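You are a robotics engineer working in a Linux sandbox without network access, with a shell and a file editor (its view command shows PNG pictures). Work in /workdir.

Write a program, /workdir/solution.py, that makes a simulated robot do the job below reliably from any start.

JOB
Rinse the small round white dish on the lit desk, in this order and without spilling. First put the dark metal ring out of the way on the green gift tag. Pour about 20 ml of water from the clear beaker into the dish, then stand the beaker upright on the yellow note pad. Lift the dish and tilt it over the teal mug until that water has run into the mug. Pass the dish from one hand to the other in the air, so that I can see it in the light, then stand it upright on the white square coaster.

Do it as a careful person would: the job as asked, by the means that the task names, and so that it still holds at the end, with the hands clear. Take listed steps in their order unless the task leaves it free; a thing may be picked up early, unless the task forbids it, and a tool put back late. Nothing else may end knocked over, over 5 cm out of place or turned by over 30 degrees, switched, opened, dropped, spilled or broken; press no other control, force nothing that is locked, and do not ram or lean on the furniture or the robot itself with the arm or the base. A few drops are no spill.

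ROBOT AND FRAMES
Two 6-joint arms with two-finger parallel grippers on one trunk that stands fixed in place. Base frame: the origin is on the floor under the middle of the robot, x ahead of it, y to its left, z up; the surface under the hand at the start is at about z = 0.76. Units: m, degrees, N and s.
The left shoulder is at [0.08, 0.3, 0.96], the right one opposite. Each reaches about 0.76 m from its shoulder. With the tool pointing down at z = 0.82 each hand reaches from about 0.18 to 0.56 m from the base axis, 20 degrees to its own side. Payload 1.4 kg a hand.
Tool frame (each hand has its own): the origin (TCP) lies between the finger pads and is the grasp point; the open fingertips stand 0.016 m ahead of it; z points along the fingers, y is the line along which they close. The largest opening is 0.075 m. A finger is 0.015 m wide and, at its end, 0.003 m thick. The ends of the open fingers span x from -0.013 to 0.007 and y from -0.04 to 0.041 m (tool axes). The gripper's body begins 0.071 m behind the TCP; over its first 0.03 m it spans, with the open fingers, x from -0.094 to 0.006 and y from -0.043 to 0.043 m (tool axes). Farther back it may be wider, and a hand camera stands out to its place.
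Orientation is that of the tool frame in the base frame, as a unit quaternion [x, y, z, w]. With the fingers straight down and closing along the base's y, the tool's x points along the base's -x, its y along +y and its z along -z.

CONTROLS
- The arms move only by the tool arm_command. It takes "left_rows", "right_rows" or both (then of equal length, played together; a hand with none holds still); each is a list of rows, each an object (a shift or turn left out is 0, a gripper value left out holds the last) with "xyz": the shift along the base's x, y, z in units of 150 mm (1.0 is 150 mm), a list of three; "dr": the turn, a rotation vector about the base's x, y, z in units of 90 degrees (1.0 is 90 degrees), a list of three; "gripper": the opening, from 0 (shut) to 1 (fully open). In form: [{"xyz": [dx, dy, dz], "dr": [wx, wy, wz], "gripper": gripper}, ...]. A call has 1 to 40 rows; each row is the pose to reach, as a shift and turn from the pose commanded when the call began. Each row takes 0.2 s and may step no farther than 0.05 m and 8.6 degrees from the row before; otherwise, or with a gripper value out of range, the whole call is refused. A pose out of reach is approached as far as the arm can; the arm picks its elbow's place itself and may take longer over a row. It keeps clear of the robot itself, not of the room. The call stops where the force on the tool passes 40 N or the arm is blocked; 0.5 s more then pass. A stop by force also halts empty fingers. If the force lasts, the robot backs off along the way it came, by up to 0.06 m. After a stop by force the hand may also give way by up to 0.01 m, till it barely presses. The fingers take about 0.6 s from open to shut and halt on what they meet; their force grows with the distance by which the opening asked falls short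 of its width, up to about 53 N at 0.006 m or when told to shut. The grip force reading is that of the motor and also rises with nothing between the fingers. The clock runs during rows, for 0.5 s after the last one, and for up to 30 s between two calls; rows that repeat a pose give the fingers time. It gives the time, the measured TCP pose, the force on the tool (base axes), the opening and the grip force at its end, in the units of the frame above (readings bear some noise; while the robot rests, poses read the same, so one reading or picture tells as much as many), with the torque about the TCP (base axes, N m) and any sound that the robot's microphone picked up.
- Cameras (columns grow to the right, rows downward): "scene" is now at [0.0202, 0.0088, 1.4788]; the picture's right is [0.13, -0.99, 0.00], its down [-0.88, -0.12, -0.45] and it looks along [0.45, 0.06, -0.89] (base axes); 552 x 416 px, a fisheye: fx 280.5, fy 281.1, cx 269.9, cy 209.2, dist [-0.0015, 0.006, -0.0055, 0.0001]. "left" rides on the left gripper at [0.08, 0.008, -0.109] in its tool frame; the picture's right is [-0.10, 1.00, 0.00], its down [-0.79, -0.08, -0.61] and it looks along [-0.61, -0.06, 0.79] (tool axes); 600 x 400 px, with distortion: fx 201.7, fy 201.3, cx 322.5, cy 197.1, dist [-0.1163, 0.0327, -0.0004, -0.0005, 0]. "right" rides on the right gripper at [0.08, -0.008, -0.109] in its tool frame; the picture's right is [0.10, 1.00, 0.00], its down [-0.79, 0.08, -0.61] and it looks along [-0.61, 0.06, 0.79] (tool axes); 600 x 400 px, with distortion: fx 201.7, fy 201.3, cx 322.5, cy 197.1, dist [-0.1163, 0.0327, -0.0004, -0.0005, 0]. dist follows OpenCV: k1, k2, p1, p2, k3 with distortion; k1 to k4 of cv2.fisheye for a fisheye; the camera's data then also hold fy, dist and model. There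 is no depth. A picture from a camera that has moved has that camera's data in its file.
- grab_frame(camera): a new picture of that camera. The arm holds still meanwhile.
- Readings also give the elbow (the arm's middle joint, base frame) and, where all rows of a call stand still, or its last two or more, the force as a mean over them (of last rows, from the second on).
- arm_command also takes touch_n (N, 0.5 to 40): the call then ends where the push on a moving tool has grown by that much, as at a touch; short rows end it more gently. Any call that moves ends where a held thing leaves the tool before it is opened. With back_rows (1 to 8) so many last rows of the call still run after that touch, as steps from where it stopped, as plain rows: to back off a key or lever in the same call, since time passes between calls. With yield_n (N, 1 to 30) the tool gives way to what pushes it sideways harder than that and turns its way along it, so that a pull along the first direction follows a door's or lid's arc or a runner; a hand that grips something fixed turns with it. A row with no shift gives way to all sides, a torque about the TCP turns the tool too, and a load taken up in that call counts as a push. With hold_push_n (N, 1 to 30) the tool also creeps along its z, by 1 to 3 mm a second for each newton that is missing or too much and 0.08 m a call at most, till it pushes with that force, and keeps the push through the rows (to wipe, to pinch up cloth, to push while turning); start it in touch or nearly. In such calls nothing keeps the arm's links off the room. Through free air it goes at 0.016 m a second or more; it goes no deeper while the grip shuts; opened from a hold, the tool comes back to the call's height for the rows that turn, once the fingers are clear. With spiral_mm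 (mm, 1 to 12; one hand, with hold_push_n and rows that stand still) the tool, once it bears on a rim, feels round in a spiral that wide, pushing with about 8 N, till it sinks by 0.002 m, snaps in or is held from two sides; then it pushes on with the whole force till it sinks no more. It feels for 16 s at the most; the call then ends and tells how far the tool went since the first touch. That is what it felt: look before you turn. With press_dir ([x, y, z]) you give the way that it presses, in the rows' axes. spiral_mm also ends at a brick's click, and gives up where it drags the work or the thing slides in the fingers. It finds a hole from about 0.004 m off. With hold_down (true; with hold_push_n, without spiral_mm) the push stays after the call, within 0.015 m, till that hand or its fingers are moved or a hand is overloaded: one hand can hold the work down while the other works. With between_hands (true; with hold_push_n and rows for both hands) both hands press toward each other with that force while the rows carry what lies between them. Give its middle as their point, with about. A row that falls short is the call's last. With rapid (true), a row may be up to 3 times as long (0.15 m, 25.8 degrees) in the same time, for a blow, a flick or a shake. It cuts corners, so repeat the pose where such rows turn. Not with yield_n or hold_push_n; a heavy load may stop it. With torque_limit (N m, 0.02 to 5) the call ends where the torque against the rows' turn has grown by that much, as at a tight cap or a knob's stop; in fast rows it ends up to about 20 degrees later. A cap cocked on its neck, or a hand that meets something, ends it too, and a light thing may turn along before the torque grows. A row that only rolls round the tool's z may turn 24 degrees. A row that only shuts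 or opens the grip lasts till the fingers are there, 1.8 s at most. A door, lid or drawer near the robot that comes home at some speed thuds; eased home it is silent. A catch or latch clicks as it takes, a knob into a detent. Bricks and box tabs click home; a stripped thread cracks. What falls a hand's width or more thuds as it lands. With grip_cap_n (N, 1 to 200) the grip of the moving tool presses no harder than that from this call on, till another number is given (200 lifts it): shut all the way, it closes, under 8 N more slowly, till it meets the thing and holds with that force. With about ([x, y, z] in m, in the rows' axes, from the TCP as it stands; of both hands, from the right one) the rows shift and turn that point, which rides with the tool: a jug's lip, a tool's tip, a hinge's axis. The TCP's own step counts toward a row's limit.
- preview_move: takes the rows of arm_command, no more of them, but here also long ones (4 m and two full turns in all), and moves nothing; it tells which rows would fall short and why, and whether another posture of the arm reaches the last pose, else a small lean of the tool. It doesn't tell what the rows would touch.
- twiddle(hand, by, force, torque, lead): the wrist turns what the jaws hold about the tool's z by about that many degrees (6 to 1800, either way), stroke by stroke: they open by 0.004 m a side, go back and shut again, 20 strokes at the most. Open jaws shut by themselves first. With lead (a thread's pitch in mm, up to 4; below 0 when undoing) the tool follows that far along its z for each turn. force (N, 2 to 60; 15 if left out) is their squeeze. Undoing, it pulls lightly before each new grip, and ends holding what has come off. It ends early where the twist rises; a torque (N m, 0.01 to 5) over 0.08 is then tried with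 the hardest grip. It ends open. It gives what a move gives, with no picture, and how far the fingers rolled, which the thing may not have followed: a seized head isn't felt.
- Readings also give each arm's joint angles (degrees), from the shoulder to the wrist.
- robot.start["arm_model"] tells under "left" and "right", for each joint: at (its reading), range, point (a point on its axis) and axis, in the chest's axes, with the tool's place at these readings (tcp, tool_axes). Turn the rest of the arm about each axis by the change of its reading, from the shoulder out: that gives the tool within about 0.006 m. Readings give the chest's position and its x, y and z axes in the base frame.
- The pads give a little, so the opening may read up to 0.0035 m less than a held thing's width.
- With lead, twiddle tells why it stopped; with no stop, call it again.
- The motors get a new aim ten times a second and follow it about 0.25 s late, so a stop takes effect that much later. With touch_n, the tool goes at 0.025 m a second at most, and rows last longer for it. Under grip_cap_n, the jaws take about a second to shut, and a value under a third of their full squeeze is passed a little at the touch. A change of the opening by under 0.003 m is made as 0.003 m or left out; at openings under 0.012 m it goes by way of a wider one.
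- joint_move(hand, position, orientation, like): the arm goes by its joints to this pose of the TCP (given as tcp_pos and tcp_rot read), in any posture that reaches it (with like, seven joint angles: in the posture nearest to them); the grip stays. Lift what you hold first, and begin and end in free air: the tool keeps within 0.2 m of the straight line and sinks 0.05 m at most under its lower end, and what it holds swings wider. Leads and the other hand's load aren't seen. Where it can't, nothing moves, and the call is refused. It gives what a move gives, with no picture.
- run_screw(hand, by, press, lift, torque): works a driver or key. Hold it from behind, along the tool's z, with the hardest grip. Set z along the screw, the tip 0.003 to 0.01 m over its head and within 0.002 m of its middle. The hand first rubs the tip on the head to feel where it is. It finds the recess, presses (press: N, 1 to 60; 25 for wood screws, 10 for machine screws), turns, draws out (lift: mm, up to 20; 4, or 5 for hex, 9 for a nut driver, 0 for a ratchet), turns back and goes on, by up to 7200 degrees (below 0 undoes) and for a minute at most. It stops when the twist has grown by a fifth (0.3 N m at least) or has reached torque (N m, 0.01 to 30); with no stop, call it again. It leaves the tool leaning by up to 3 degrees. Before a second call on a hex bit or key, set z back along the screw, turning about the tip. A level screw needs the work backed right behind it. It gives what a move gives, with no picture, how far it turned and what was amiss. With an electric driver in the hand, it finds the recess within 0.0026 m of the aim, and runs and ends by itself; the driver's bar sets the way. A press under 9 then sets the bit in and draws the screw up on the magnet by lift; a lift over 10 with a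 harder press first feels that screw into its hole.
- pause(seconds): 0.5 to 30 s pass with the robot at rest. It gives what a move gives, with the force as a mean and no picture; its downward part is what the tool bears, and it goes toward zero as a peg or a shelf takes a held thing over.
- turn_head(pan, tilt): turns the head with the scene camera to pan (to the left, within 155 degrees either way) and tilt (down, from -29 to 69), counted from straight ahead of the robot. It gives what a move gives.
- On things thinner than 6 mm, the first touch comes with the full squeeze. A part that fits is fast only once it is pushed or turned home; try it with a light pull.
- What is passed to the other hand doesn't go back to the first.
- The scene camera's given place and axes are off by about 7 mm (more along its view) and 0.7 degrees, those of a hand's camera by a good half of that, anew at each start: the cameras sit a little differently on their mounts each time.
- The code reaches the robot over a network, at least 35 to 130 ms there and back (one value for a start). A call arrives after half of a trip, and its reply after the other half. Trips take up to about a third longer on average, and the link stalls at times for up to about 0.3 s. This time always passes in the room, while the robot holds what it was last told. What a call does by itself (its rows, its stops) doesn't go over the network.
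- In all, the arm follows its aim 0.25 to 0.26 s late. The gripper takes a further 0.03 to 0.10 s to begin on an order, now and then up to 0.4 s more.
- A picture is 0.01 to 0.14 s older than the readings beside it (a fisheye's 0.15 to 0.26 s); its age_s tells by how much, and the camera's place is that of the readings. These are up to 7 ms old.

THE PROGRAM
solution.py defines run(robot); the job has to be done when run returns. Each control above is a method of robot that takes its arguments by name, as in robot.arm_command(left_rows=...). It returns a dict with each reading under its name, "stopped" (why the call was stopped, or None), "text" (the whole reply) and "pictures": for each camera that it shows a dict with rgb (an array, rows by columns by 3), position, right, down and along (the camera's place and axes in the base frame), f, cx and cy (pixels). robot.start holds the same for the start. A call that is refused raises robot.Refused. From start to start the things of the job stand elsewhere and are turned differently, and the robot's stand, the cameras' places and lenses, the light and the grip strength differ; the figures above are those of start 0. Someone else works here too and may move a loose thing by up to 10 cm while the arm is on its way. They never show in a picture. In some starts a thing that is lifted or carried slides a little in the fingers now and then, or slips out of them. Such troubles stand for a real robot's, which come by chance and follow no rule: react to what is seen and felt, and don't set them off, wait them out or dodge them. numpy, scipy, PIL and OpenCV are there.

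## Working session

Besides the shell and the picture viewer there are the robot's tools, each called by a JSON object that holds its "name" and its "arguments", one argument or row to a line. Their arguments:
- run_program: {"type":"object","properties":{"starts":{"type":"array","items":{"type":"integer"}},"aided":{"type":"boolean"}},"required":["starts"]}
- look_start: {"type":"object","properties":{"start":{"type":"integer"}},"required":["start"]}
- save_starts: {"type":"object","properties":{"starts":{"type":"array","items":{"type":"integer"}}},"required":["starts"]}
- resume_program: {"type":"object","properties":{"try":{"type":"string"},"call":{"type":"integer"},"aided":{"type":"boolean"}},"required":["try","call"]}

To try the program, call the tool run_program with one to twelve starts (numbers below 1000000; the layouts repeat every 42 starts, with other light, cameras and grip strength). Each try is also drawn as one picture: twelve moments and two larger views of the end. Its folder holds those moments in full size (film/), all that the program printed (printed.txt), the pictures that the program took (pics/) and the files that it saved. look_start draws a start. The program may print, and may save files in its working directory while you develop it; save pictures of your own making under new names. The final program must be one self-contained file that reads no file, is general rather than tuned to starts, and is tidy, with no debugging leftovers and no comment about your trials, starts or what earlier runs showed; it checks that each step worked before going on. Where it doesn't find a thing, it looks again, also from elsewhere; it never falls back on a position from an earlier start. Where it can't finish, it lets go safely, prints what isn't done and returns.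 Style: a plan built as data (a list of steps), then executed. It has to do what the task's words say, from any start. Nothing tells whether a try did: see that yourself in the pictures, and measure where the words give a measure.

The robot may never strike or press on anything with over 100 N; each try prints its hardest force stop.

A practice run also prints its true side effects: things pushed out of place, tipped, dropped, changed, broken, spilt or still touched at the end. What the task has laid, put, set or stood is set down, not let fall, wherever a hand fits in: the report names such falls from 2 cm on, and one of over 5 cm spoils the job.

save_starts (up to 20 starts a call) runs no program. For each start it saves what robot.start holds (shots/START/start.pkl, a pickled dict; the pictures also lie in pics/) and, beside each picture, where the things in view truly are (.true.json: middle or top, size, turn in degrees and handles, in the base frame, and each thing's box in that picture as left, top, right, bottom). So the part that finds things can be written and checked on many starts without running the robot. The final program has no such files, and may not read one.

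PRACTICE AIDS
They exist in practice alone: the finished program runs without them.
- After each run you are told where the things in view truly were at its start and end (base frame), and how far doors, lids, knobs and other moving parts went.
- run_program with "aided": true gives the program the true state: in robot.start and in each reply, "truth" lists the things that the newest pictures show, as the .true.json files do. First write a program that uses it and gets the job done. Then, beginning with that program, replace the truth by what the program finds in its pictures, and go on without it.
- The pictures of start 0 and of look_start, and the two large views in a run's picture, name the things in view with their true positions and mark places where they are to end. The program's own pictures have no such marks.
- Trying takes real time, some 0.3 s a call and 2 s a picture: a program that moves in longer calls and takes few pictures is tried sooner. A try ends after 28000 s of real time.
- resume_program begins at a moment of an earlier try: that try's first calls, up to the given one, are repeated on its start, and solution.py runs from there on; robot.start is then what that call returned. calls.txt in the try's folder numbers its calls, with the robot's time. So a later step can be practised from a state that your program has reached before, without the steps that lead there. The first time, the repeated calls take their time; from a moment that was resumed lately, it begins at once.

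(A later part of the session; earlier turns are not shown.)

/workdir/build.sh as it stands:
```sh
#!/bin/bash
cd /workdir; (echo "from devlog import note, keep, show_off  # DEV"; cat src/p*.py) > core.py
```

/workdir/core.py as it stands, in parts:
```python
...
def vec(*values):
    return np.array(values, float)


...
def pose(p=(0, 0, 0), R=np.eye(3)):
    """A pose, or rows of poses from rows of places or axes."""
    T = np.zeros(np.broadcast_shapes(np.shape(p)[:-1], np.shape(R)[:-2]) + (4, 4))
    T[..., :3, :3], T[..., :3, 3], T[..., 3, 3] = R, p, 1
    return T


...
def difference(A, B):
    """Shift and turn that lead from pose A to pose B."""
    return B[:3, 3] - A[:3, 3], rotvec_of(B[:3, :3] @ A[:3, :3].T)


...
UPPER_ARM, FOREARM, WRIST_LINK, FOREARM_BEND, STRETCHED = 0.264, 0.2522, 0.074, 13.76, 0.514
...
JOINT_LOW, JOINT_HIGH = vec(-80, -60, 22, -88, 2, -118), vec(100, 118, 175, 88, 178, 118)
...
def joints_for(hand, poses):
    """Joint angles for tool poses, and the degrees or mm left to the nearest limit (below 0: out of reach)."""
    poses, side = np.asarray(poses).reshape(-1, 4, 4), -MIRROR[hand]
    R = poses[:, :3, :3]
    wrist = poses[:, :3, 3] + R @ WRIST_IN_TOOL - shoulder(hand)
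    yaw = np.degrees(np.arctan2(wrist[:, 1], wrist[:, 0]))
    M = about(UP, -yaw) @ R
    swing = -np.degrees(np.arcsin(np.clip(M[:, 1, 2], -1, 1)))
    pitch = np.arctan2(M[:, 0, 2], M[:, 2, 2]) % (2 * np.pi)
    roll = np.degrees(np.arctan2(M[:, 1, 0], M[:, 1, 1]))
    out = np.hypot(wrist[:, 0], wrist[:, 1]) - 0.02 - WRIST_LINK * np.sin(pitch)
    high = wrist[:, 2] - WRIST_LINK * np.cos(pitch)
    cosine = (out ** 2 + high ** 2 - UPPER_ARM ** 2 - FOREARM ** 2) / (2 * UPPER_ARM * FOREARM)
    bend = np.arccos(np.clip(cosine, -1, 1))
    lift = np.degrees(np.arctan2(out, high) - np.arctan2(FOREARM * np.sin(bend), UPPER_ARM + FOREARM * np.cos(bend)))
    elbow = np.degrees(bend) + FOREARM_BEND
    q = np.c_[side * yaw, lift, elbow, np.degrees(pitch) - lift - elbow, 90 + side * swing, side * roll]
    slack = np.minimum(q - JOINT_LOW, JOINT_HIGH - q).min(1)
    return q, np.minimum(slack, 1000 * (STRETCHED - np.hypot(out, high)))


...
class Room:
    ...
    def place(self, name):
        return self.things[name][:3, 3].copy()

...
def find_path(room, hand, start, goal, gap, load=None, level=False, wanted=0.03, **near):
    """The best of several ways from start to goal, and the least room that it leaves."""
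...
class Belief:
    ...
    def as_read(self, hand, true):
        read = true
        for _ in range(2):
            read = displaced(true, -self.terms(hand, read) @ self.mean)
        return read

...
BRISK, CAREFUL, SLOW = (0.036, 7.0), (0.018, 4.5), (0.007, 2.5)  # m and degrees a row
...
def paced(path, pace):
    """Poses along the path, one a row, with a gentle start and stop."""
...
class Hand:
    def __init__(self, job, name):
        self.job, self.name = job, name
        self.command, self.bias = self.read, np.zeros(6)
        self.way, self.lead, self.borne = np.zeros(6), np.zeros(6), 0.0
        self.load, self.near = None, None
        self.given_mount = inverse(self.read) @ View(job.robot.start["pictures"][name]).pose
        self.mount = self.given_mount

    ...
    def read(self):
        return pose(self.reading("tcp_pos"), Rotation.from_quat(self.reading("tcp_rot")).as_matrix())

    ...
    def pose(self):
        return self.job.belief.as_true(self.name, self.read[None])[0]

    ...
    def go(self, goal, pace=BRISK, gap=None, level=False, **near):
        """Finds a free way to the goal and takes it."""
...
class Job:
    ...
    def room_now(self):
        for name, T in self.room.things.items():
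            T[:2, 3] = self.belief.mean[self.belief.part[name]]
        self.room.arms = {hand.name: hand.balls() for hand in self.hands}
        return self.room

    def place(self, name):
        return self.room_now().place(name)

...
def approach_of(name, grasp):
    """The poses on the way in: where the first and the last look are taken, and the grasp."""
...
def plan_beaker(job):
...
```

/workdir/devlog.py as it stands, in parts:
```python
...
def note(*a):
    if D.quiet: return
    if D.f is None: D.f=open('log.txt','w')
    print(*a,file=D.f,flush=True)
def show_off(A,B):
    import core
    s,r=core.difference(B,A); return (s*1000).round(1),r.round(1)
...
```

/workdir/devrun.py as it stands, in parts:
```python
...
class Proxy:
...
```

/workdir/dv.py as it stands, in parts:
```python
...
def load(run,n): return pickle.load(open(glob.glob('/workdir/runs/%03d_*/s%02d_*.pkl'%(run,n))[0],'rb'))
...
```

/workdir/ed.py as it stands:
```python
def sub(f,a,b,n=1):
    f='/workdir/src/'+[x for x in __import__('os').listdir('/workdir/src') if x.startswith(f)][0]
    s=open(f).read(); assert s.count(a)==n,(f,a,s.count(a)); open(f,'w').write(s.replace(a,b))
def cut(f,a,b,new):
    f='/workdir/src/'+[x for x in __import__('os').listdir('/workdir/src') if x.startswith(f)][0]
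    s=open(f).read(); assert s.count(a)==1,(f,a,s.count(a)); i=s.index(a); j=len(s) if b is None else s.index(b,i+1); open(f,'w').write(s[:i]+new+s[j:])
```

{"name": "run_program", "arguments": {
  "starts": [22,1,2,5,6,10,13,14]
}}

```text
start 22: the program ran to its end; ended at 267 s after 137 calls; force stops 0; side effects: none; picture: runs/017_start22/film.png
truly, at the start (base frame, m): napkin ring middle [0.47, -0.02, 0.773], turned -90.0 degrees; gift tag middle [0.583, 0.051, 0.761], turned -31.0 degrees; water beaker middle [0.47, 0.12, 0.815], turned -90.0 degrees; pin dish middle [0.47, -0.02, 0.773], turned -90.0 degrees; note pad middle [0.708, 0.085, 0.766], turned -170.0 degrees; mug middle [0.476, -0.152, 0.807], turned 127.0 degrees; blank coaster middle [0.622, -0.066, 0.762], turned -82.0 degrees; copy paper stack middle [0.587, 0.31, 0.776], turned -90.0 degrees; bookplate middle [0.55, -0.45, 0.761], turned -94.0 degrees; desk light switch middle [0.638, -0.208, 0.866], slid to 0.012 (shut 0.0, open 0.012); printer test page button middle [0.68, 0.415, 0.912], slid to -0.0 (shut 0.0, open 0.002); printer power button middle [0.68, 0.445, 0.912], slid to -0.0 (shut 0.0, open 0.002); stapler head middle [0.518, -0.59, 0.808], turned to -0.0 degrees (shut 0.0, open 12.0); desk top drawer middle [0.597, 0.173, 0.663], slid to 0.0 (shut 0.0, open 0.368); stapler middle [0.52, -0.59, 0.78], turned -90.0 degrees; folded glasses middle [0.48, 0.61, 0.781], turned -140.0 degrees
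truly, at the end (base frame, m): napkin ring middle [0.588, 0.041, 0.77], turned -36.0 degrees; gift tag middle [0.585, 0.05, 0.761], turned -31.0 degrees; water beaker middle [0.707, 0.085, 0.827], turned -43.0 degrees; pin dish middle [0.621, -0.069, 0.777], turned 175.0 degrees; note pad middle [0.708, 0.085, 0.766], turned -170.0 degrees; mug middle [0.463, -0.124, 0.807], turned 127.0 degrees; blank coaster middle [0.622, -0.066, 0.762], turned -82.0 degrees; bookplate middle [0.55, -0.45, 0.761], turned -94.0 degrees; stapler head middle [0.518, -0.59, 0.808], turned to -0.0 degrees (shut 0.0, open 12.0); copy paper stack middle [0.587, 0.31, 0.776], turned -90.0 degrees; stapler middle [0.52, -0.59, 0.78], turned -90.0 degrees; printer test page button middle [0.68, 0.415, 0.912], slid to -0.0 (shut 0.0, open 0.002)
truly, parts that move: desk light switch slides from 0 (shut) to 12 (open) mm: 12 at the start, 12 to 12 on the way, 12 at the end; printer test page button slides from 0 (shut) to 2 (open) mm: -0 at the start, -0 to -0 on the way, -0 at the end; printer power button slides from 0 (shut) to 2 (open) mm: -0 at the start, -0 to -0 on the way, -0 at the end; stapler head turns from 0 (shut) to 12 (open) degrees: -0 at the start, -0 to -0 on the way, -0 at the end; desk top drawer slides from 0 (shut) to 368 (open) mm: 0 at the start, 0 to 0 on the way, 0 at the end; computer power button slides from 0 (shut) to 2 (open) mm: -0 at the start, -0 to -0 on the way, -0 at the end; desk middle drawer slides from 0 (shut) to 368 (open) mm: 0 at the start, 0 to 0 on the way, 0 at the end; printer toner lid turns from 0 (shut) to 80 (open) degrees: -0 at the start, -0 to -0 on the way, -0 at the end

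start 1: the program ran to its end; ended at 317 s after 164 calls; force stops 0; side effects: none; picture: runs/017_start1/film.png
truly, at the start (base frame, m): napkin ring middle [0.47, 0.03, 0.773], turned -90.0 degrees; gift tag middle [0.681, 0.033, 0.761], turned -21.0 degrees; water beaker middle [0.453, 0.132, 0.815], turned -99.0 degrees; pin dish middle [0.47, 0.03, 0.773], turned -90.0 degrees; note pad middle [0.599, 0.085, 0.766], turned -180.0 degrees; mug middle [0.453, -0.1, 0.807], turned 33.0 degrees; blank coaster middle [0.59, -0.01, 0.762], turned -90.0 degrees; bookplate middle [0.55, -0.4, 0.761], turned -94.0 degrees; copy paper stack middle [0.587, 0.36, 0.776], turned -90.0 degrees; desk light switch middle [0.638, -0.158, 0.866], slid to 0.012 (shut 0.0, open 0.012); stapler head middle [0.518, -0.54, 0.808], turned to -0.0 degrees (shut 0.0, open 12.0); stapler middle [0.52, -0.54, 0.78], turned -90.0 degrees; desk top drawer middle [0.597, 0.223, 0.663], slid to 0.0 (shut 0.0, open 0.368); printer test page button middle [0.68, 0.465, 0.912], slid to -0.0 (shut 0.0, open 0.002); printer power button middle [0.68, 0.495, 0.912], slid to -0.0 (shut 0.0, open 0.002); printer middle [0.661, 0.36, 0.834], turned -90.0 degrees
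truly, at the end (base frame, m): napkin ring middle [0.679, 0.033, 0.77], turned -127.0 degrees; gift tag middle [0.681, 0.033, 0.761], turned -20.0 degrees; water beaker middle [0.602, 0.081, 0.827], turned -78.0 degrees; pin dish middle [0.586, -0.014, 0.777], turned 176.0 degrees; note pad middle [0.599, 0.085, 0.766], turned -180.0 degrees; mug middle [0.453, -0.1, 0.807], turned 33.0 degrees; blank coaster middle [0.59, -0.01, 0.762], turned -90.0 degrees; stapler head middle [0.518, -0.54, 0.808], turned to -0.0 degrees (shut 0.0, open 12.0); bookplate middle [0.55, -0.4, 0.761], turned -94.0 degrees; stapler middle [0.52, -0.54, 0.78], turned -90.0 degrees; copy paper stack middle [0.587, 0.36, 0.776], turned -90.0 degrees; hole punch lever middle [0.537, -0.67, 0.883], turned to -0.0 degrees (shut 0.0, open 32.0); printer test page button middle [0.68, 0.465, 0.912], slid to -0.0 (shut 0.0, open 0.002); printer power button middle [0.68, 0.495, 0.912], slid to -0.0 (shut 0.0, open 0.002)
truly, parts that move: desk light switch slides from 0 (shut) to 12 (open) mm: 12 at the start, 12 to 12 on the way, 12 at the end; stapler head turns from 0 (shut) to 12 (open) degrees: -0 at the start, -0 to -0 on the way, -0 at the end; desk top drawer slides from 0 (shut) to 368 (open) mm: 0 at the start, 0 to 0 on the way, 0 at the end; printer test page button slides from 0 (shut) to 2 (open) mm: -0 at the start, -0 to -0 on the way, -0 at the end; printer power button slides from 0 (shut) to 2 (open) mm: -0 at the start, -0 to -0 on the way, -0 at the end; hole punch lever turns from 0 (shut) to 32 (open) degrees: -0 at the start, -0 to -0 on the way, -0 at the end; hole punch ram slides from 0 (shut) to 16 (open) mm: -0 at the start, -0 to -0 on the way, -0 at the end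; desk middle drawer slides from 0 (shut) to 368 (open) mm: 0 at the start, 0 to 0 on the way, 0 at the end
Setback in 'pour 20 ml into the dish': the left arm was stopped: it fell short.
Setback in 'pour 20 ml into the dish': the left arm was stopped: it fell short.
Setback in 'empty the dish into the mug': the left fingers missed the dish.

start 2: the program ran to its end; ended at 276 s after 138 calls; force stops 0; side effects: none; picture: runs/017_start2/film.png
truly, at the start (base frame, m): napkin ring middle [0.47, 0.03, 0.773], turned -90.0 degrees; gift tag middle [0.575, 0.047, 0.761], turned -19.0 degrees; water beaker middle [0.47, 0.17, 0.815], turned -90.0 degrees; pin dish middle [0.47, 0.03, 0.773], turned -90.0 degrees; note pad middle [0.565, 0.165, 0.766], turned -90.0 degrees; mug middle [0.52, -0.139, 0.807], turned 113.0 degrees; blank coaster middle [0.681, -0.097, 0.762], turned 6.0 degrees; bookplate middle [0.55, -0.4, 0.761], turned -94.0 degrees; copy paper stack middle [0.587, 0.36, 0.776], turned -90.0 degrees; stapler head middle [0.518, -0.54, 0.808], turned to -0.0 degrees (shut 0.0, open 12.0); desk light switch middle [0.638, -0.158, 0.866], slid to 0.012 (shut 0.0, open 0.012); stapler middle [0.52, -0.54, 0.78], turned -90.0 degrees; desk top drawer middle [0.597, 0.223, 0.663], slid to 0.0 (shut 0.0, open 0.368); printer test page button middle [0.68, 0.465, 0.912], slid to -0.0 (shut 0.0, open 0.002); printer power button middle [0.68, 0.495, 0.912], slid to -0.0 (shut 0.0, open 0.002); printer middle [0.661, 0.36, 0.834], turned -90.0 degrees
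truly, at the end (base frame, m): napkin ring middle [0.585, 0.052, 0.77], turned -80.0 degrees; gift tag middle [0.577, 0.047, 0.761], turned -19.0 degrees; water beaker middle [0.569, 0.166, 0.827], turned -90.0 degrees; pin dish middle [0.677, -0.086, 0.777], turned 44.0 degrees; note pad middle [0.565, 0.165, 0.766], turned -90.0 degrees; mug middle [0.535, -0.064, 0.807], turned 108.0 degrees; blank coaster middle [0.681, -0.097, 0.762], turned 6.0 degrees; stapler head middle [0.518, -0.54, 0.808], turned to -0.0 degrees (shut 0.0, open 12.0); bookplate middle [0.55, -0.4, 0.761], turned -94.0 degrees; stapler middle [0.52, -0.54, 0.78], turned -90.0 degrees; copy paper stack middle [0.587, 0.36, 0.776], turned -90.0 degrees; hole punch lever middle [0.537, -0.67, 0.883], turned to -0.0 degrees (shut 0.0, open 32.0); printer test page button middle [0.68, 0.465, 0.912], slid to -0.0 (shut 0.0, open 0.002); desk light switch middle [0.638, -0.158, 0.866], slid to 0.012 (shut 0.0, open 0.012)
truly, parts that move: stapler head turns from 0 (shut) to 12 (open) degrees: -0 at the start, -0 to -0 on the way, -0 at the end; desk light switch slides from 0 (shut) to 12 (open) mm: 12 at the start, 12 to 12 on the way, 12 at the end; desk top drawer slides from 0 (shut) to 368 (open) mm: 0 at the start, 0 to 0 on the way, 0 at the end; printer test page button slides from 0 (shut) to 2 (open) mm: -0 at the start, -0 to -0 on the way, -0 at the end; printer power button slides from 0 (shut) to 2 (open) mm: -0 at the start, -0 to -0 on the way, -0 at the end; hole punch lever turns from 0 (shut) to 32 (open) degrees: -0 at the start, -0 to -0 on the way, -0 at the end; hole punch ram slides from 0 (shut) to 16 (open) mm: -0 at the start, -0 to -0 on the way, -0 at the end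; desk middle drawer slides from 0 (shut) to 368 (open) mm: 0 at the start, 0 to 0 on the way, 0 at the end

start 5: the program ran to its end; ended at 282 s after 136 calls; force stops 0; side effects: none; picture: runs/017_start5/film.png
truly, at the start (base frame, m): napkin ring middle [0.42, 0.03, 0.773], turned -90.0 degrees; gift tag middle [0.638, 0.092, 0.761], turned -115.0 degrees; water beaker middle [0.42, 0.134, 0.815], turned -99.0 degrees; pin dish middle [0.42, 0.03, 0.773], turned -90.0 degrees; note pad middle [0.535, 0.081, 0.766], turned 1.0 degrees; mug middle [0.481, -0.133, 0.807], turned 132.0 degrees; blank coaster middle [0.612, -0.062, 0.762], turned -179.0 degrees; copy paper stack middle [0.537, 0.36, 0.776], turned -90.0 degrees; bookplate middle [0.5, -0.4, 0.761], turned -94.0 degrees; desk light switch middle [0.588, -0.158, 0.866], slid to 0.012 (shut 0.0, open 0.012); stapler head middle [0.468, -0.54, 0.808], turned to -0.0 degrees (shut 0.0, open 12.0); stapler middle [0.47, -0.54, 0.78], turned -90.0 degrees; desk top drawer middle [0.547, 0.223, 0.663], slid to 0.0 (shut 0.0, open 0.368); printer test page button middle [0.63, 0.465, 0.912], slid to -0.0 (shut 0.0, open 0.002); printer power button middle [0.63, 0.495, 0.912], slid to -0.0 (shut 0.0, open 0.002); printer middle [0.611, 0.36, 0.834], turned -90.0 degrees
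truly, at the end (base frame, m): napkin ring middle [0.641, 0.092, 0.77], turned -120.0 degrees; gift tag middle [0.638, 0.092, 0.761], turned -115.0 degrees; water beaker middle [0.537, 0.08, 0.827], turned -125.0 degrees; pin dish middle [0.613, -0.059, 0.777], turned -173.0 degrees; note pad middle [0.535, 0.081, 0.766], turned 1.0 degrees; mug middle [0.481, -0.133, 0.807], turned 132.0 degrees; blank coaster middle [0.612, -0.062, 0.762], turned -179.0 degrees; stapler head middle [0.468, -0.54, 0.808], turned to -0.0 degrees (shut 0.0, open 12.0); bookplate middle [0.5, -0.4, 0.761], turned -94.0 degrees; copy paper stack middle [0.537, 0.36, 0.776], turned -90.0 degrees; stapler middle [0.47, -0.54, 0.78], turned -90.0 degrees; printer test page button middle [0.63, 0.465, 0.912], slid to -0.0 (shut 0.0, open 0.002); hole punch lever middle [0.487, -0.67, 0.883], turned to -0.0 degrees (shut 0.0, open 32.0); printer power button middle [0.63, 0.495, 0.912], slid to -0.0 (shut 0.0, open 0.002); hole punch ram middle [0.51, -0.67, 0.797], slid to -0.0 (shut 0.0, open 0.016); hole punch middle [0.5, -0.67, 0.791], turned -90.0 degrees
truly, parts that move: desk light switch slides from 0 (shut) to 12 (open) mm: 12 at the start, 12 to 12 on the way, 12 at the end; stapler head turns from 0 (shut) to 12 (open) degrees: -0 at the start, -0 to -0 on the way, -0 at the end; desk top drawer slides from 0 (shut) to 368 (open) mm: 0 at the start, 0 to 0 on the way, 0 at the end; printer test page button slides from 0 (shut) to 2 (open) mm: -0 at the start, -0 to -0 on the way, -0 at the end; printer power button slides from 0 (shut) to 2 (open) mm: -0 at the start, -0 to -0 on the way, -0 at the end; hole punch lever turns from 0 (shut) to 32 (open) degrees: -0 at the start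, -0 to -0 on the way, -0 at the end; hole punch ram slides from 0 (shut) to 16 (open) mm: -0 at the start, -0 to -0 on the way, -0 at the end; desk middle drawer slides from 0 (shut) to 368 (open) mm: 0 at the start, 0 to 0 on the way, 0 at the end

start 6: the program ran to its end; ended at 284 s after 155 calls; force stops 0; side effects: none; picture: runs/017_start6/film.png
truly, at the start (base frame, m): napkin ring middle [0.47, -0.07, 0.773], turned -90.0 degrees; gift tag middle [0.681, -0.003, 0.761], turned 167.0 degrees; water beaker middle [0.47, 0.07, 0.815], turned -90.0 degrees; pin dish middle [0.47, -0.07, 0.773], turned -90.0 degrees; note pad middle [0.565, 0.065, 0.766], turned -90.0 degrees; mug middle [0.519, -0.262, 0.807], turned 166.0 degrees; blank coaster middle [0.673, -0.135, 0.762], turned 130.0 degrees; copy paper stack middle [0.587, 0.26, 0.776], turned -90.0 degrees; desk light switch middle [0.638, -0.258, 0.866], slid to 0.012 (shut 0.0, open 0.012); bookplate middle [0.55, -0.5, 0.761], turned -94.0 degrees; folded glasses middle [0.48, 0.56, 0.781], turned -140.0 degrees; computer power button middle [0.538, 0.6, 0.874], slid to -0.0 (shut 0.0, open 0.002); desk top drawer middle [0.597, 0.123, 0.663], slid to 0.0 (shut 0.0, open 0.368); printer middle [0.661, 0.26, 0.834], turned -90.0 degrees; stapler head middle [0.518, -0.64, 0.808], turned to -0.0 degrees (shut 0.0, open 12.0); stapler middle [0.52, -0.64, 0.78], turned -90.0 degrees
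truly, at the end (base frame, m): napkin ring middle [0.684, 0.002, 0.77], turned -87.0 degrees; gift tag middle [0.681, -0.003, 0.761], turned 167.0 degrees; water beaker middle [0.562, 0.065, 0.827], turned -127.0 degrees; pin dish middle [0.661, -0.127, 0.777], turned 19.0 degrees; note pad middle [0.565, 0.065, 0.766], turned -90.0 degrees; mug middle [0.519, -0.262, 0.807], turned 166.0 degrees; blank coaster middle [0.666, -0.13, 0.762], turned 130.0 degrees; bookplate middle [0.55, -0.5, 0.761], turned -94.0 degrees; copy paper stack middle [0.587, 0.26, 0.776], turned -90.0 degrees; desk light switch middle [0.638, -0.258, 0.866], slid to 0.012 (shut 0.0, open 0.012); printer test page button middle [0.68, 0.365, 0.912], slid to -0.0 (shut 0.0, open 0.002); stapler head middle [0.518, -0.64, 0.808], turned to -0.0 degrees (shut 0.0, open 12.0); stapler middle [0.52, -0.64, 0.78], turned -90.0 degrees
truly, parts that move: desk light switch slides from 0 (shut) to 12 (open) mm: 12 at the start, 12 to 12 on the way, 12 at the end; computer power button slides from 0 (shut) to 2 (open) mm: -0 at the start, -0 to -0 on the way, -0 at the end; desk top drawer slides from 0 (shut) to 368 (open) mm: 0 at the start, 0 to 0 on the way, 0 at the end; stapler head turns from 0 (shut) to 12 (open) degrees: -0 at the start, -0 to -0 on the way, -0 at the end; desk middle drawer slides from 0 (shut) to 368 (open) mm: 0 at the start, 0 to 0 on the way, 0 at the end; printer toner lid turns from 0 (shut) to 80 (open) degrees: -0 at the start, -0 to -0 on the way, -0 at the end; printer test page button slides from 0 (shut) to 2 (open) mm: -0 at the start, -0 to -0 on the way, -0 at the end; printer power button slides from 0 (shut) to 2 (open) mm: -0 at the start, -0 to -0 on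 the way, -0 at the end
Setback in 'pour 20 ml into the dish': the beaker is not where it was.
Setback in 'pour 20 ml into the dish': the beaker is not where it was.

start 10: the program ran to its end; ended at 275 s after 159 calls; force stops 0; side effects: none; picture: runs/017_start10/film.png
truly, at the start (base frame, m): napkin ring middle [0.47, -0.02, 0.773], turned -90.0 degrees; gift tag middle [0.676, 0.054, 0.761], turned 160.0 degrees; water beaker middle [0.466, 0.072, 0.815], turned -94.0 degrees; pin dish middle [0.47, -0.02, 0.773], turned -90.0 degrees; note pad middle [0.588, 0.073, 0.766], turned -83.0 degrees; mug middle [0.456, -0.161, 0.807], turned 57.0 degrees; blank coaster middle [0.635, -0.109, 0.762], turned -63.0 degrees; copy paper stack middle [0.587, 0.31, 0.776], turned -90.0 degrees; bookplate middle [0.55, -0.45, 0.761], turned -94.0 degrees; desk light switch middle [0.638, -0.208, 0.866], slid to 0.012 (shut 0.0, open 0.012); stapler head middle [0.518, -0.59, 0.808], turned to -0.0 degrees (shut 0.0, open 12.0); desk top drawer middle [0.597, 0.173, 0.663], slid to 0.0 (shut 0.0, open 0.368); stapler middle [0.52, -0.59, 0.78], turned -90.0 degrees; folded glasses middle [0.48, 0.61, 0.781], turned -140.0 degrees; printer middle [0.661, 0.31, 0.834], turned -90.0 degrees; computer power button middle [0.538, 0.65, 0.874], slid to -0.0 (shut 0.0, open 0.002)
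truly, at the end (base frame, m): napkin ring middle [0.679, 0.052, 0.77], turned -127.0 degrees; gift tag middle [0.676, 0.054, 0.761], turned 160.0 degrees; water beaker middle [0.591, 0.071, 0.827], turned -88.0 degrees; pin dish middle [0.633, -0.111, 0.777], turned 173.0 degrees; note pad middle [0.588, 0.073, 0.766], turned -83.0 degrees; mug middle [0.456, -0.161, 0.807], turned 57.0 degrees; blank coaster middle [0.635, -0.109, 0.762], turned -63.0 degrees; bookplate middle [0.55, -0.45, 0.761], turned -94.0 degrees; stapler head middle [0.518, -0.59, 0.808], turned to -0.0 degrees (shut 0.0, open 12.0); copy paper stack middle [0.587, 0.31, 0.776], turned -90.0 degrees; stapler middle [0.52, -0.59, 0.78], turned -90.0 degrees; computer power button middle [0.538, 0.65, 0.874], slid to -0.0 (shut 0.0, open 0.002); desk light switch middle [0.638, -0.208, 0.866], slid to 0.012 (shut 0.0, open 0.012); printer test page button middle [0.68, 0.415, 0.912], slid to -0.0 (shut 0.0, open 0.002); printer power button middle [0.68, 0.445, 0.912], slid to -0.0 (shut 0.0, open 0.002); hole punch lever middle [0.537, -0.72, 0.883], turned to -0.0 degrees (shut 0.0, open 32.0)
truly, parts that move: desk light switch slides from 0 (shut) to 12 (open) mm: 12 at the start, 12 to 12 on the way, 12 at the end; stapler head turns from 0 (shut) to 12 (open) degrees: -0 at the start, -0 to -0 on the way, -0 at the end; desk top drawer slides from 0 (shut) to 368 (open) mm: 0 at the start, 0 to 0 on the way, 0 at the end; computer power button slides from 0 (shut) to 2 (open) mm: -0 at the start, -0 to -0 on the way, -0 at the end; hole punch lever turns from 0 (shut) to 32 (open) degrees: -0 at the start, -0 to -0 on the way, -0 at the end; printer test page button slides from 0 (shut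) to 2 (open) mm: -0 at the start, -0 to -0 on the way, -0 at the end; desk middle drawer slides from 0 (shut) to 368 (open) mm: 0 at the start, 0 to 0 on the way, 0 at the end; printer toner lid turns from 0 (shut) to 80 (open) degrees: -0 at the start, -0 to -0 on the way, -0 at the end
Setback in 'check that everything stands in its place': there is no room to take the ring to the tag.
Setback in 'check that everything stands in its place': there is no room to take the ring to the tag.
Setback in 'check that everything stands in its place': there is no room to take the ring to the tag.
Setback in 'check that everything stands in its place': there is no room to take the ring to the tag.
Setback in 'check that everything stands in its place': there is no room to take the ring to the tag.
Setback in 'check that everything stands in its place': there is no room to take the ring to the tag.
gave up check that everything stands in its place

start 13: the program ran to its end; ended at 120 s after 61 calls; force stops 0; side effects: ring is still touched; picture: runs/017_start13/film.png
truly, at the start (base frame, m): napkin ring middle [0.42, 0.03, 0.773], turned -90.0 degrees; gift tag middle [0.673, 0.07, 0.761], turned -71.0 degrees; water beaker middle [0.42, 0.17, 0.815], turned -90.0 degrees; pin dish middle [0.42, 0.03, 0.773], turned -90.0 degrees; note pad middle [0.515, 0.165, 0.766], turned -90.0 degrees; mug middle [0.473, -0.153, 0.807], turned 177.0 degrees; blank coaster middle [0.624, -0.059, 0.762], turned 179.0 degrees; bookplate middle [0.5, -0.4, 0.761], turned -94.0 degrees; copy paper stack middle [0.537, 0.36, 0.776], turned -90.0 degrees; desk light switch middle [0.588, -0.158, 0.866], slid to 0.012 (shut 0.0, open 0.012); stapler head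 middle [0.468, -0.54, 0.808], turned to -0.0 degrees (shut 0.0, open 12.0); stapler middle [0.47, -0.54, 0.78], turned -90.0 degrees; desk top drawer middle [0.547, 0.223, 0.663], slid to 0.0 (shut 0.0, open 0.368); printer test page button middle [0.63, 0.465, 0.912], slid to -0.0 (shut 0.0, open 0.002); printer power button middle [0.63, 0.495, 0.912], slid to -0.0 (shut 0.0, open 0.002); printer middle [0.611, 0.36, 0.834], turned -90.0 degrees
truly, at the end (base frame, m): napkin ring middle [0.41, 0.303, 0.861], turned -72.0 degrees; gift tag middle [0.673, 0.07, 0.761], turned -71.0 degrees; water beaker middle [0.42, 0.17, 0.815], turned -90.0 degrees; pin dish middle [0.42, 0.03, 0.773], turned -90.0 degrees; note pad middle [0.515, 0.166, 0.766], turned -89.0 degrees; mug middle [0.473, -0.153, 0.807], turned 177.0 degrees; blank coaster middle [0.624, -0.059, 0.762], turned 179.0 degrees; copy paper stack middle [0.537, 0.36, 0.776], turned -90.0 degrees; desk top drawer middle [0.547, 0.223, 0.663], slid to 0.0 (shut 0.0, open 0.368); printer test page button middle [0.63, 0.465, 0.912], slid to -0.0 (shut 0.0, open 0.002); printer middle [0.611, 0.36, 0.834], turned -90.0 degrees; stapler head middle [0.468, -0.54, 0.808], turned to -0.0 degrees (shut 0.0, open 12.0); bookplate middle [0.5, -0.4, 0.761], turned -94.0 degrees; stapler middle [0.47, -0.54, 0.78], turned -90.0 degrees; printer toner lid middle [0.758, 0.36, 0.914], turned to -0.0 degrees (shut 0.0, open 80.0); folded glasses middle [0.43, 0.66, 0.781], turned -140.0 degrees
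truly, parts that move: desk light switch slides from 0 (shut) to 12 (open) mm: 12 at the start, 12 to 12 on the way, 12 at the end; stapler head turns from 0 (shut) to 12 (open) degrees: -0 at the start, -0 to -0 on the way, -0 at the end; desk top drawer slides from 0 (shut) to 368 (open) mm: 0 at the start, 0 to 0 on the way, 0 at the end; printer test page button slides from 0 (shut) to 2 (open) mm: -0 at the start, -0 to -0 on the way, -0 at the end; printer power button slides from 0 (shut) to 2 (open) mm: -0 at the start, -0 to -0 on the way, -0 at the end; hole punch lever turns from 0 (shut) to 32 (open) degrees: -0 at the start, -0 to -0 on the way, -0 at the end; hole punch ram slides from 0 (shut) to 16 (open) mm: -0 at the start, -0 to -0 on the way, -0 at the end; desk middle drawer slides from 0 (shut) to 368 (open) mm: 0 at the start, 0 to 0 on the way, 0 at the end
Setback in 'put the ring on the gift tag': the left arm was stopped: it fell short.
Setback in 'put the ring on the gift tag': the left arm was stopped: it fell short.
Setback in 'put the ring on the gift tag': the left arm was stopped: it fell short.
Setback in 'put the ring on the gift tag': the left arm was stopped: it fell short.
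Setback in 'put the ring on the gift tag': there is no room to stand the ring on the tag.
Setback in 'put the ring on the gift tag': there is no room to stand the ring on the tag.
gave up put the ring on the gift tag

start 14: the program ran to its end; ended at 99 s after 62 calls; force stops 0; side effects: ring is still touched; picture: runs/017_start14/film.png
truly, at the start (base frame, m): napkin ring middle [0.47, -0.07, 0.773], turned -90.0 degrees; gift tag middle [0.698, 0.0, 0.761], turned -5.0 degrees; water beaker middle [0.445, 0.032, 0.815], turned 29.0 degrees; pin dish middle [0.47, -0.07, 0.773], turned -90.0 degrees; note pad middle [0.587, 0.022, 0.766], turned -64.0 degrees; mug middle [0.454, -0.201, 0.807], turned 67.0 degrees; blank coaster middle [0.708, -0.116, 0.762], turned -116.0 degrees; copy paper stack middle [0.587, 0.26, 0.776], turned -90.0 degrees; desk light switch middle [0.638, -0.258, 0.866], slid to 0.012 (shut 0.0, open 0.012); bookplate middle [0.55, -0.5, 0.761], turned -94.0 degrees; printer test page button middle [0.68, 0.365, 0.912], slid to -0.0 (shut 0.0, open 0.002); folded glasses middle [0.48, 0.56, 0.781], turned -140.0 degrees; printer power button middle [0.68, 0.395, 0.912], slid to -0.0 (shut 0.0, open 0.002); computer power button middle [0.538, 0.6, 0.874], slid to -0.0 (shut 0.0, open 0.002); desk top drawer middle [0.597, 0.123, 0.663], slid to 0.0 (shut 0.0, open 0.368); printer middle [0.661, 0.26, 0.834], turned -90.0 degrees
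truly, at the end (base frame, m): napkin ring middle [0.457, -0.278, 0.888], turned -105.0 degrees; gift tag middle [0.698, 0.0, 0.761], turned -5.0 degrees; water beaker middle [0.445, 0.032, 0.815], turned 29.0 degrees; pin dish middle [0.47, -0.07, 0.773], turned -88.0 degrees; note pad middle [0.587, 0.022, 0.766], turned -64.0 degrees; mug middle [0.454, -0.201, 0.807], turned 67.0 degrees; blank coaster middle [0.708, -0.116, 0.762], turned -116.0 degrees; bookplate middle [0.55, -0.5, 0.761], turned -94.0 degrees; computer power button middle [0.538, 0.6, 0.874], slid to -0.0 (shut 0.0, open 0.002); stapler head middle [0.518, -0.64, 0.808], turned to -0.0 degrees (shut 0.0, open 12.0); copy paper stack middle [0.587, 0.26, 0.776], turned -90.0 degrees; stapler middle [0.52, -0.64, 0.78], turned -90.0 degrees; folded receipt middle [0.75, -0.5, 0.761], turned -87.0 degrees; printer test page button middle [0.68, 0.365, 0.912], slid to -0.0 (shut 0.0, open 0.002); printer power button middle [0.68, 0.395, 0.912], slid to -0.0 (shut 0.0, open 0.002)
truly, parts that move: desk light switch slides from 0 (shut) to 12 (open) mm: 12 at the start, 12 to 12 on the way, 12 at the end; printer test page button slides from 0 (shut) to 2 (open) mm: -0 at the start, -0 to -0 on the way, -0 at the end; printer power button slides from 0 (shut) to 2 (open) mm: -0 at the start, -0 to -0 on the way, -0 at the end; computer power button slides from 0 (shut) to 2 (open) mm: -0 at the start, -0 to -0 on the way, -0 at the end; desk top drawer slides from 0 (shut) to 368 (open) mm: 0 at the start, 0 to 0 on the way, 0 at the end; stapler head turns from 0 (shut) to 12 (open) degrees: -0 at the start, -0 to -0 on the way, -0 at the end; desk middle drawer slides from 0 (shut) to 368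 (open) mm: 0 at the start, 0 to 0 on the way, 0 at the end
Setback in 'put the ring on the gift tag': there is no room to stand the ring on the tag.
Setback in 'put the ring on the gift tag': there is no room to stand the ring on the tag.
Setback in 'put the ring on the gift tag': there is no room to stand the ring on the tag.
Setback in 'put the ring on the gift tag': there is no room to stand the ring on the tag.
Setback in 'put the ring on the gift tag': there is no room to stand the ring on the tag.
Setback in 'put the ring on the gift tag': there is no room to stand the ring on the tag.
gave up put the ring on the gift tag
```

```bash
cd /workdir && awk '/===== 3/,0' runs/017_start13/log.txt | grep -vE "^survey|^desk|  >|^look" | cut -c1-190 | head -48; grep -n "" runs/017_start13/calls.txt | sed -n 28,36p | cut -c1-300
```

```text
===== 3 put the ring on the gift tag
plan ring left 39 0.08 2.68 -27.1784206792616
plan ring left 42 0.08 0.96 -27.1784206792616
plan ring left 46 0.07 0.37 -27.1784206792616
plan ring left 52 0.06 1.16 -32.1784206792616
plan ring right 39 0.09 4.98 33.28478730066668
plan ring right 42 0.07 5.32 33.28478730066668
plan ring right 46 0.03 inf 38.28478730066668
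plan ring right 52 0.02 inf 43.28478730066668
path left free 0.030
drive left 47.9 to [0.3927 0.0427 0.8771] off [-1.3  3.1 -5. ] [ 0.5  0.7 -0.3] bias [ 0.01  0.09 -0.26  0.05  0.01 -0.03] gap 0.0449
spot left dish score 0.98 off [-0.1 -1.2 -2.1] sd [0.5 0.3 0.4]
spot left ring score 0.77 off [ 0.6 -1.3  0.6] sd [1.9 1.1 1.4]
drive left 50.5 to [0.4056 0.0356 0.8127] off [-0.3  0.4 -1.2] [ 0.   0.1 -0. ] bias [ 0.04  0.01 -0.31  0.13  0.06 -0.01] gap 0.0449
spot left dish score 0.83 off [ 1.6 -0.8 -2.4] sd [0.5 0.4 0.3]
spot left ring score 1.00 off [ 1.3 -0.4  0.2] sd [1.9 1.1 0.7]
drive left 53.0 to [0.406  0.0354 0.7877] off [ 0.8 -1.2  2.4] [-0.2 -0.1 -0.1] bias [ 0.04  0.01 -0.31  0.13  0.06 -0.01] gap 0.0449
grip left 0 -> 0.0343 52.2 [0.4067 0.0342 0.7897] [-1.5, 1.6, 3.3]
drive left 56.9 to [0.4067 0.0342 0.8297] off [ 1.  -1.4  0.2] [0. 0. 0.] bias [ 0.04 -0.15  0.   -0.07  0.06 -0.01] gap 0.0343
held left ring score 1.00 moved [-0.8 -0.  -0.2] [-0.1  1.5  0.1] gap 0.0343
set down ring [0.    0.    0.001] 0.0
path left free 0.023
drive left 62.6 to [0.6571 0.0733 0.8258] off [ 0.9 -1.8  4.4] [-0.2 -0.2 -0.4] bias [ 0.02 -0.11  0.46 -0.39  0.27  0.08] gap 0.0343
held left ring score 0.96 moved [0. 0. 0.] [0. 0. 0.] gap 0.0343
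spot left tag score 1.00 off [ 4.3 -1.9 -0.1] sd [0.5 0.2 0.4]
drive left 65.7 to [0.6584 0.0727 0.7938] off [-0.6  0.4  1.6] [-0.   0.1 -0. ] bias [ 0.02  0.07  0.37 -0.55  0.32  0.07] gap 0.0343
held left ring score 0.60 moved [1.3 0.  1.4] [ 0.1 -9.1 -0.1] gap 0.0343
spot left tag score 0.99 off [ 0.1 -0.5 -0.3] sd [0.7 0.2 0.4]
SETBACK put the ring on the gift tag the left arm was stopped: it fell short
drive left 70.8 to [0.6498 0.0792 0.8377] off [-27.7  11.4 -51.6] [2.3 6.1 0.4] bias [ 0.    0.64 -1.19  1.5   0.   -0.29] gap 0.0333
path left free 0.006
SETBACK put the ring on the gift tag the left arm was stopped: it fell short
drive left 80.5 to [0.3638 0.3175 0.8492] off [0.4 0.6 1.6] [-0.  -0.5 -0.4] bias [ 0.17  0.27 -0.12  0.14  0.28  0.32] gap 0.0333
path left free 0.042
drive left 82.5 to [0.3971 0.3041 0.8777] off [ 0.  -0.  -0.9] [ 0.2 -0.3  0.4] bias [ 0.06  0.32 -0.41  0.58  0.    0.11] gap 0.0333
set down ring [-0.0235 -0.0005  0.001 ] 0.0
path left free 0.034
drive left 93.7 to [0.6396 0.0738 0.8287] off [-0.1  0.5  1.3] [-0.3 -0.2 -0.1] bias [ 0.13  0.77 -1.19  1.07  0.2   0.13] gap 0.0333
held left ring score 1.00 moved [-5.1 -0.3 -0.3] [ 0.1 -7.8 -0. ] gap 0.0333
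spot left tag score 1.00 off [ 0.2 -4.5 -0.9] sd [0.5 0.4 0.5]
SETBACK put the ring on the gift tag the left arm was stopped: it fell short
drive left 98.9 to [0.6181 0.0834 0.8353] off [-23.5   8.2 -49.9] [2.8 6.1 0. ] bias [ 0.    0.13 -0.46  1.5  -0.12 -0.04] gap 0.0333
path left free 0.008
SETBACK put the ring on the gift tag the left arm was stopped: it fell short
drive left 108.3 to [0.3518 0.3189 0.8353] off [ 0.9 -0.9  2.2] [ 0.  -0.5  0.6] bias [-0.18  0.36 -0.12  0.17 -0.23 -0.48] gap 0.0333
path left free 0.033
drive left 110.6 to [0.3967 0.3044 0.8753] off [ 0.2 -0.4 -1. ] [ 0.1 -0.  -0. ] bias [-0.26  0.29 -0.2   0.34 -0.33 -0.5 ] gap 0.0333
SETBACK put the ring on the gift tag there is no room to stand the ring on the tag
28:28 54.3 s arm_command
29:29 56.9 s arm_command
30:30 57.0 s grab_frame
31:31 57.4 s grab_frame
32:32 62.6 s arm_command
33:33 62.8 s grab_frame
34:34 65.7 s arm_command
35:35 65.8 s grab_frame
36:36 68.5 s arm_command
```

```bash
cd /workdir && awk '/===== 4/,/===== 5/' runs/017_start1/log.txt | grep -vE "^survey|^desk|  >|^look|^plan" | cut -c1-190 | head -40
```

```text
===== 4 pour 20 ml into the dish
path left free 0.033
SETBACK pour 20 ml into the dish the left arm was stopped: it fell short
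path left free 0.079
drive left 85.8 to [0.27 0.36 0.97] off [ 1.3  1.  -2.2] [ 0.1  0.4 -0.1] bias [-0.03 -0.4  -0.06  0.27 -0.11  0.07] gap 0.075
path left free 0.033
SETBACK pour 20 ml into the dish the left arm was stopped: it fell short
path left free 0.080
drive left 92.8 to [0.27 0.36 0.97] off [-0.5  1.4 -5.5] [ 0.2 -0.4 -0.5] bias [ 0.45  0.26 -0.92  0.77  0.41  0.65] gap 0.075
path left free 0.038
drive left 99.5 to [0.3953 0.1864 0.845 ] off [-0.8  0.4 -2.7] [-0.3  0.6  0.5] bias [ 0.47 -0.09 -1.05  1.15  0.26  0.24] gap 0.075
spot left beaker score 0.80 off [-5.6 -0.5  0.9] sd [0.3 0.3 0.1]
drive left 101.5 to [0.4152 0.1651 0.83  ] off [ 1.4 -2.1 -2. ] [-0.   0.1  0. ] bias [ 0.23 -0.61 -0.83  1.45  0.07  0.09] gap 0.075
spot left beaker score 0.81 off [0.1 0.  0.3] sd [0.2 0.2 0.1]
drive left 103.3 to [0.4152 0.1652 0.83  ] off [ 1.4 -0.7 -0.4] [-0.2 -0.5  0. ] bias [ 0.2  -0.99 -0.86  1.5   0.06  0.  ] gap 0.075
drive left 106.2 to [0.4553 0.1274 0.825 ] off [1.9 0.  2.6] [-0.2 -0.9  0. ] bias [ 0.2  -0.99 -0.86  1.5   0.06  0.  ] gap 0.075
drive left 107.8 to [0.4553 0.1274 0.825 ] off [ 1.  -0.1  2.1] [-0.1 -0.8  0. ] bias [ 0.2  -0.99 -0.86  1.5   0.06  0.  ] gap 0.075
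grip left 0 -> 0.0692 54.8 [0.4566 0.1273 0.8271] [-3.8, 1.2, 2.2]
drive left 111.5 to [0.4566 0.1273 0.8671] off [-2.8  0.8 -0.2] [0.2 0.5 0.1] bias [ 0.2  -0.62 -1.04  1.03  0.06  0.  ] gap 0.0692
held left beaker score 0.67 moved [-0.7 -0.3  2. ] [ 0.  -0.2 -0.1] gap 0.0692
held left beaker score 0.67 moved [0. 0. 0.] [0. 0. 0.] gap 0.0692
pour plan left -90.0 50.0
path left free 0.029
drive left 115.1 to [0.5107 0.0903 0.9154] off [-0.7  1.   3.4] [ 0.2 -0.7  0.4] bias [ 0.16 -0.02 -1.5   1.39 -0.3  -0.12] gap 0.0692
held left beaker score 0.46 moved [0. 0. 0.] [0. 0. 0.] gap 0.0692
spot left dish score 0.74 off [1.7 1.8 0.2] sd [0.2 0.8 0.6]
spot left dish score 0.74 off [0.2 1.  0.6] sd [0.2 0.8 0.6]
pool z 9.6 clarity 0.014
LEVEL 57.2 margin 0.48 ml 162.2 pool 0.0
path left free 0.031
drive left 117.4 to [0.5036 0.0795 0.8906] off [-0.4  0.7  1.4] [-0.   0.3 -0.1] bias [ 0.24  0.04 -1.29  0.9  -0.15 -0.03] gap 0.0692
held left beaker score 0.34 moved [0. 0. 0.] [0. 0. 0.] gap 0.0692
spot left dish score 0.65 off [0.3 2.2 2.2] sd [0.7 1.6 1.1]
spot left dish score 0.66 off [0.2 2.  1.5] sd [0.6 1.5 1. ]
pool z 9.6 clarity 0.026
LEVEL 57.5 margin 0.67 ml 163.0 pool 0.0
drive left 121.9 to [0.4998 0.0738 0.8423] off [-1.6 -2.1 -0.2] [-0.5  0.7 -0.6] bias [ 0.27  0.09 -1.14  0.47  0.48 -0.07] gap 0.0692
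held left beaker score 0.78 moved [0. 0. 0.] [0. 0. 0.] gap 0.0692
spot left dish score 0.85 off [1.7 1.6 0.2] sd [0.8 4.1 4. ]
drive left 123.8 to [0.4999 0.0738 0.8423] off [-2.7 -1.3 -2.7] [ 0.1  0.5 -0.6] bias [ 0.27  0.02 -1.25  0.36  0.75  0.03] gap 0.0692
```

```bash
cd /workdir && awk '/===== 4/,/===== 5/' runs/017_start1/log.txt | grep -E "^plan|SETBACK" | cut -c1-190 | head -40; grep "== state" runs/017_start1/log.txt; sed -n 44,60p runs/017_start1/calls.txt; ls runs/017_start1 | grep -v "^k"
```

```text
plan beaker left 28 0.055 2.12 0.30 0.08 -3.321100627298815
plan beaker left 28 0.065 1.33 0.07 0.08 -3.321100627298815
plan beaker left 33 0.055 2.34 0.05 0.09 -13.321100627298815
plan beaker left 33 0.065 1.83 0.03 0.11 -18.321100627298815
plan beaker left 38 0.055 4.16 0.03 0.11 -23.321100627298815
plan beaker left 38 0.065 2.32 0.03 0.12 -23.321100627298815
plan beaker right 28 0.055 1.88 0.69 2.34 47.339863110481936
plan beaker right 28 0.065 1.11 0.60 1.43 47.339863110481936
plan beaker right 33 0.055 2.21 0.70 1.42 47.339863110481936
plan beaker right 33 0.065 1.71 0.44 0.96 47.339863110481936
plan beaker right 38 0.055 4.11 0.37 0.95 47.339863110481936
plan beaker right 38 0.065 2.28 0.09 0.81 47.339863110481936
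SETBACK pour 20 ml into the dish the left arm was stopped: it fell short
plan beaker left 28 0.055 2.12 0.30 0.08 -3.321100627298815
plan beaker left 28 0.065 1.33 0.07 0.08 -3.321100627298815
plan beaker left 33 0.055 2.34 0.05 0.09 -13.321100627298815
plan beaker left 33 0.065 1.83 0.03 0.11 -18.321100627298815
plan beaker left 38 0.055 4.16 0.03 0.11 -23.321100627298815
plan beaker left 38 0.065 2.32 0.03 0.12 -23.321100627298815
plan beaker right 28 0.055 1.88 0.69 2.34 47.339863110481936
plan beaker right 28 0.065 1.11 0.60 1.43 47.339863110481936
plan beaker right 33 0.055 2.21 0.70 1.42 47.339863110481936
plan beaker right 33 0.065 1.71 0.44 0.96 47.339863110481936
plan beaker right 38 0.055 4.11 0.37 0.95 47.339863110481936
plan beaker right 38 0.065 2.28 0.09 0.81 47.339863110481936
SETBACK pour 20 ml into the dish the left arm was stopped: it fell short
plan beaker left 28 0.055 2.15 0.39 0.96 -8.321100627298815
plan beaker left 28 0.065 1.35 0.13 1.09 -43.32110062729882
plan beaker left 33 0.055 2.35 0.12 0.94 -18.321100627298815
plan beaker left 33 0.065 1.84 0.08 1.06 -23.321100627298815
plan beaker left 38 0.055 4.16 0.09 0.91 -23.321100627298815
plan beaker left 38 0.065 2.32 0.07 1.03 -23.321100627298815
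plan beaker right 28 0.055 2.64 2.11 3.48 17.339863110481936
plan beaker right 28 0.065 1.93 1.99 2.05 17.339863110481936
plan beaker right 33 0.055 3.13 2.17 2.63 12.339863110481936
plan beaker right 33 0.065 2.70 0.89 1.66 12.339863110481936
plan beaker right 38 0.055 5.17 0.84 2.18 7.339863110481936
plan beaker right 38 0.065 3.40 0.64 1.55 7.339863110481936
== state 0 after call 5 real 7s
== state 1 after call 13 real 21s
== state 2 after call 21 real 35s
== state 3 after call 43 real 79s
== state 4 after call 88 real 219s
== state 5 after call 101 real 247s
== state 6 after call 135 real 409s
== state 7 after call 151 real 468s
== state 8 after call 163 real 495s
== state 9 after call 164 real 496s
44 81.4 s grab_frame
45 84.0 s arm_command
46 85.8 s arm_command
47 86.8 s turn_head
48 87.9 s pause
49 87.9 s grab_frame
50 88.3 s grab_frame
51 91.0 s arm_command
52 92.8 s arm_command
53 93.9 s turn_head
54 95.0 s pause
55 95.0 s grab_frame
56 95.3 s grab_frame
57 99.5 s arm_command
58 99.6 s grab_frame
59 101.5 s arm_command
60 101.6 s grab_frame
calls.txt
film
film.png
log.txt
pics
printed.txt
solution.py
state_0.pkl
state_1.pkl
state_2.pkl
state_3.pkl
state_4.pkl
state_5.pkl
state_6.pkl
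state_7.pkl
state_8.pkl
state_9.pkl
```

```bash
cd /workdir && cp runs/017_start1/state_3.pkl st1_3.pkl && python - <<'E'
from ed import *
sub('p4','''    bend = np.arccos(np.clip(cosine, -1, 1))
''','''    bend = np.arccos(np.clip(cosine, *np.cos(np.radians(vec(JOINT_HIGH[2] - 1, JOINT_LOW[2] + 1) - FOREARM_BEND))))
''')
sub('p6','''                self.command, self.bias = self.read, np.zeros(6)
''','''                note("SHORT", *show_off(self.read, self.command), "q", joints_for(self.name, [self.command, self.read])[0].round(), self.job.readings["text"][:300])  # DEV
                self.command, self.bias = self.read, np.zeros(6)
''')
E
./build.sh; cat > solution.py <<'E'
import sys; sys.path.insert(0,'/workdir')
from devrun import *
from core import *
def run(robot):
    job=pickle.load(open('/workdir/st1_3.pkl','rb')); job.robot=Proxy(robot,job.calls)
    hand,grip=plan_beaker(job); goal=approach_of('beaker',pose(job.place('beaker'))@grip)[0]
    path,free=find_path(job.room_now(),'left',hand.pose,goal,.075)
    P=paced([hand.pose,*path],BRISK); R=job.belief.as_read('left',P); print(joints_for('left',R)[0].round()); print(R[:,:3,3].round(3))
    rows=[{"xyz":(s/.15).tolist(),"dr":(r/90).tolist()} for s,r in (difference(hand.command,T) for T in R)]
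    print(robot.preview_move(left_rows=rows)['text'])
    try: hand.go(goal,gap=.075)
    except Setback as e: print(e, hand.read[:3,3], job.readings['left_joint angles'], job.readings['text'][:500])
    robot.grab_frame(camera='scene')
E
```

```text
(no output)
```

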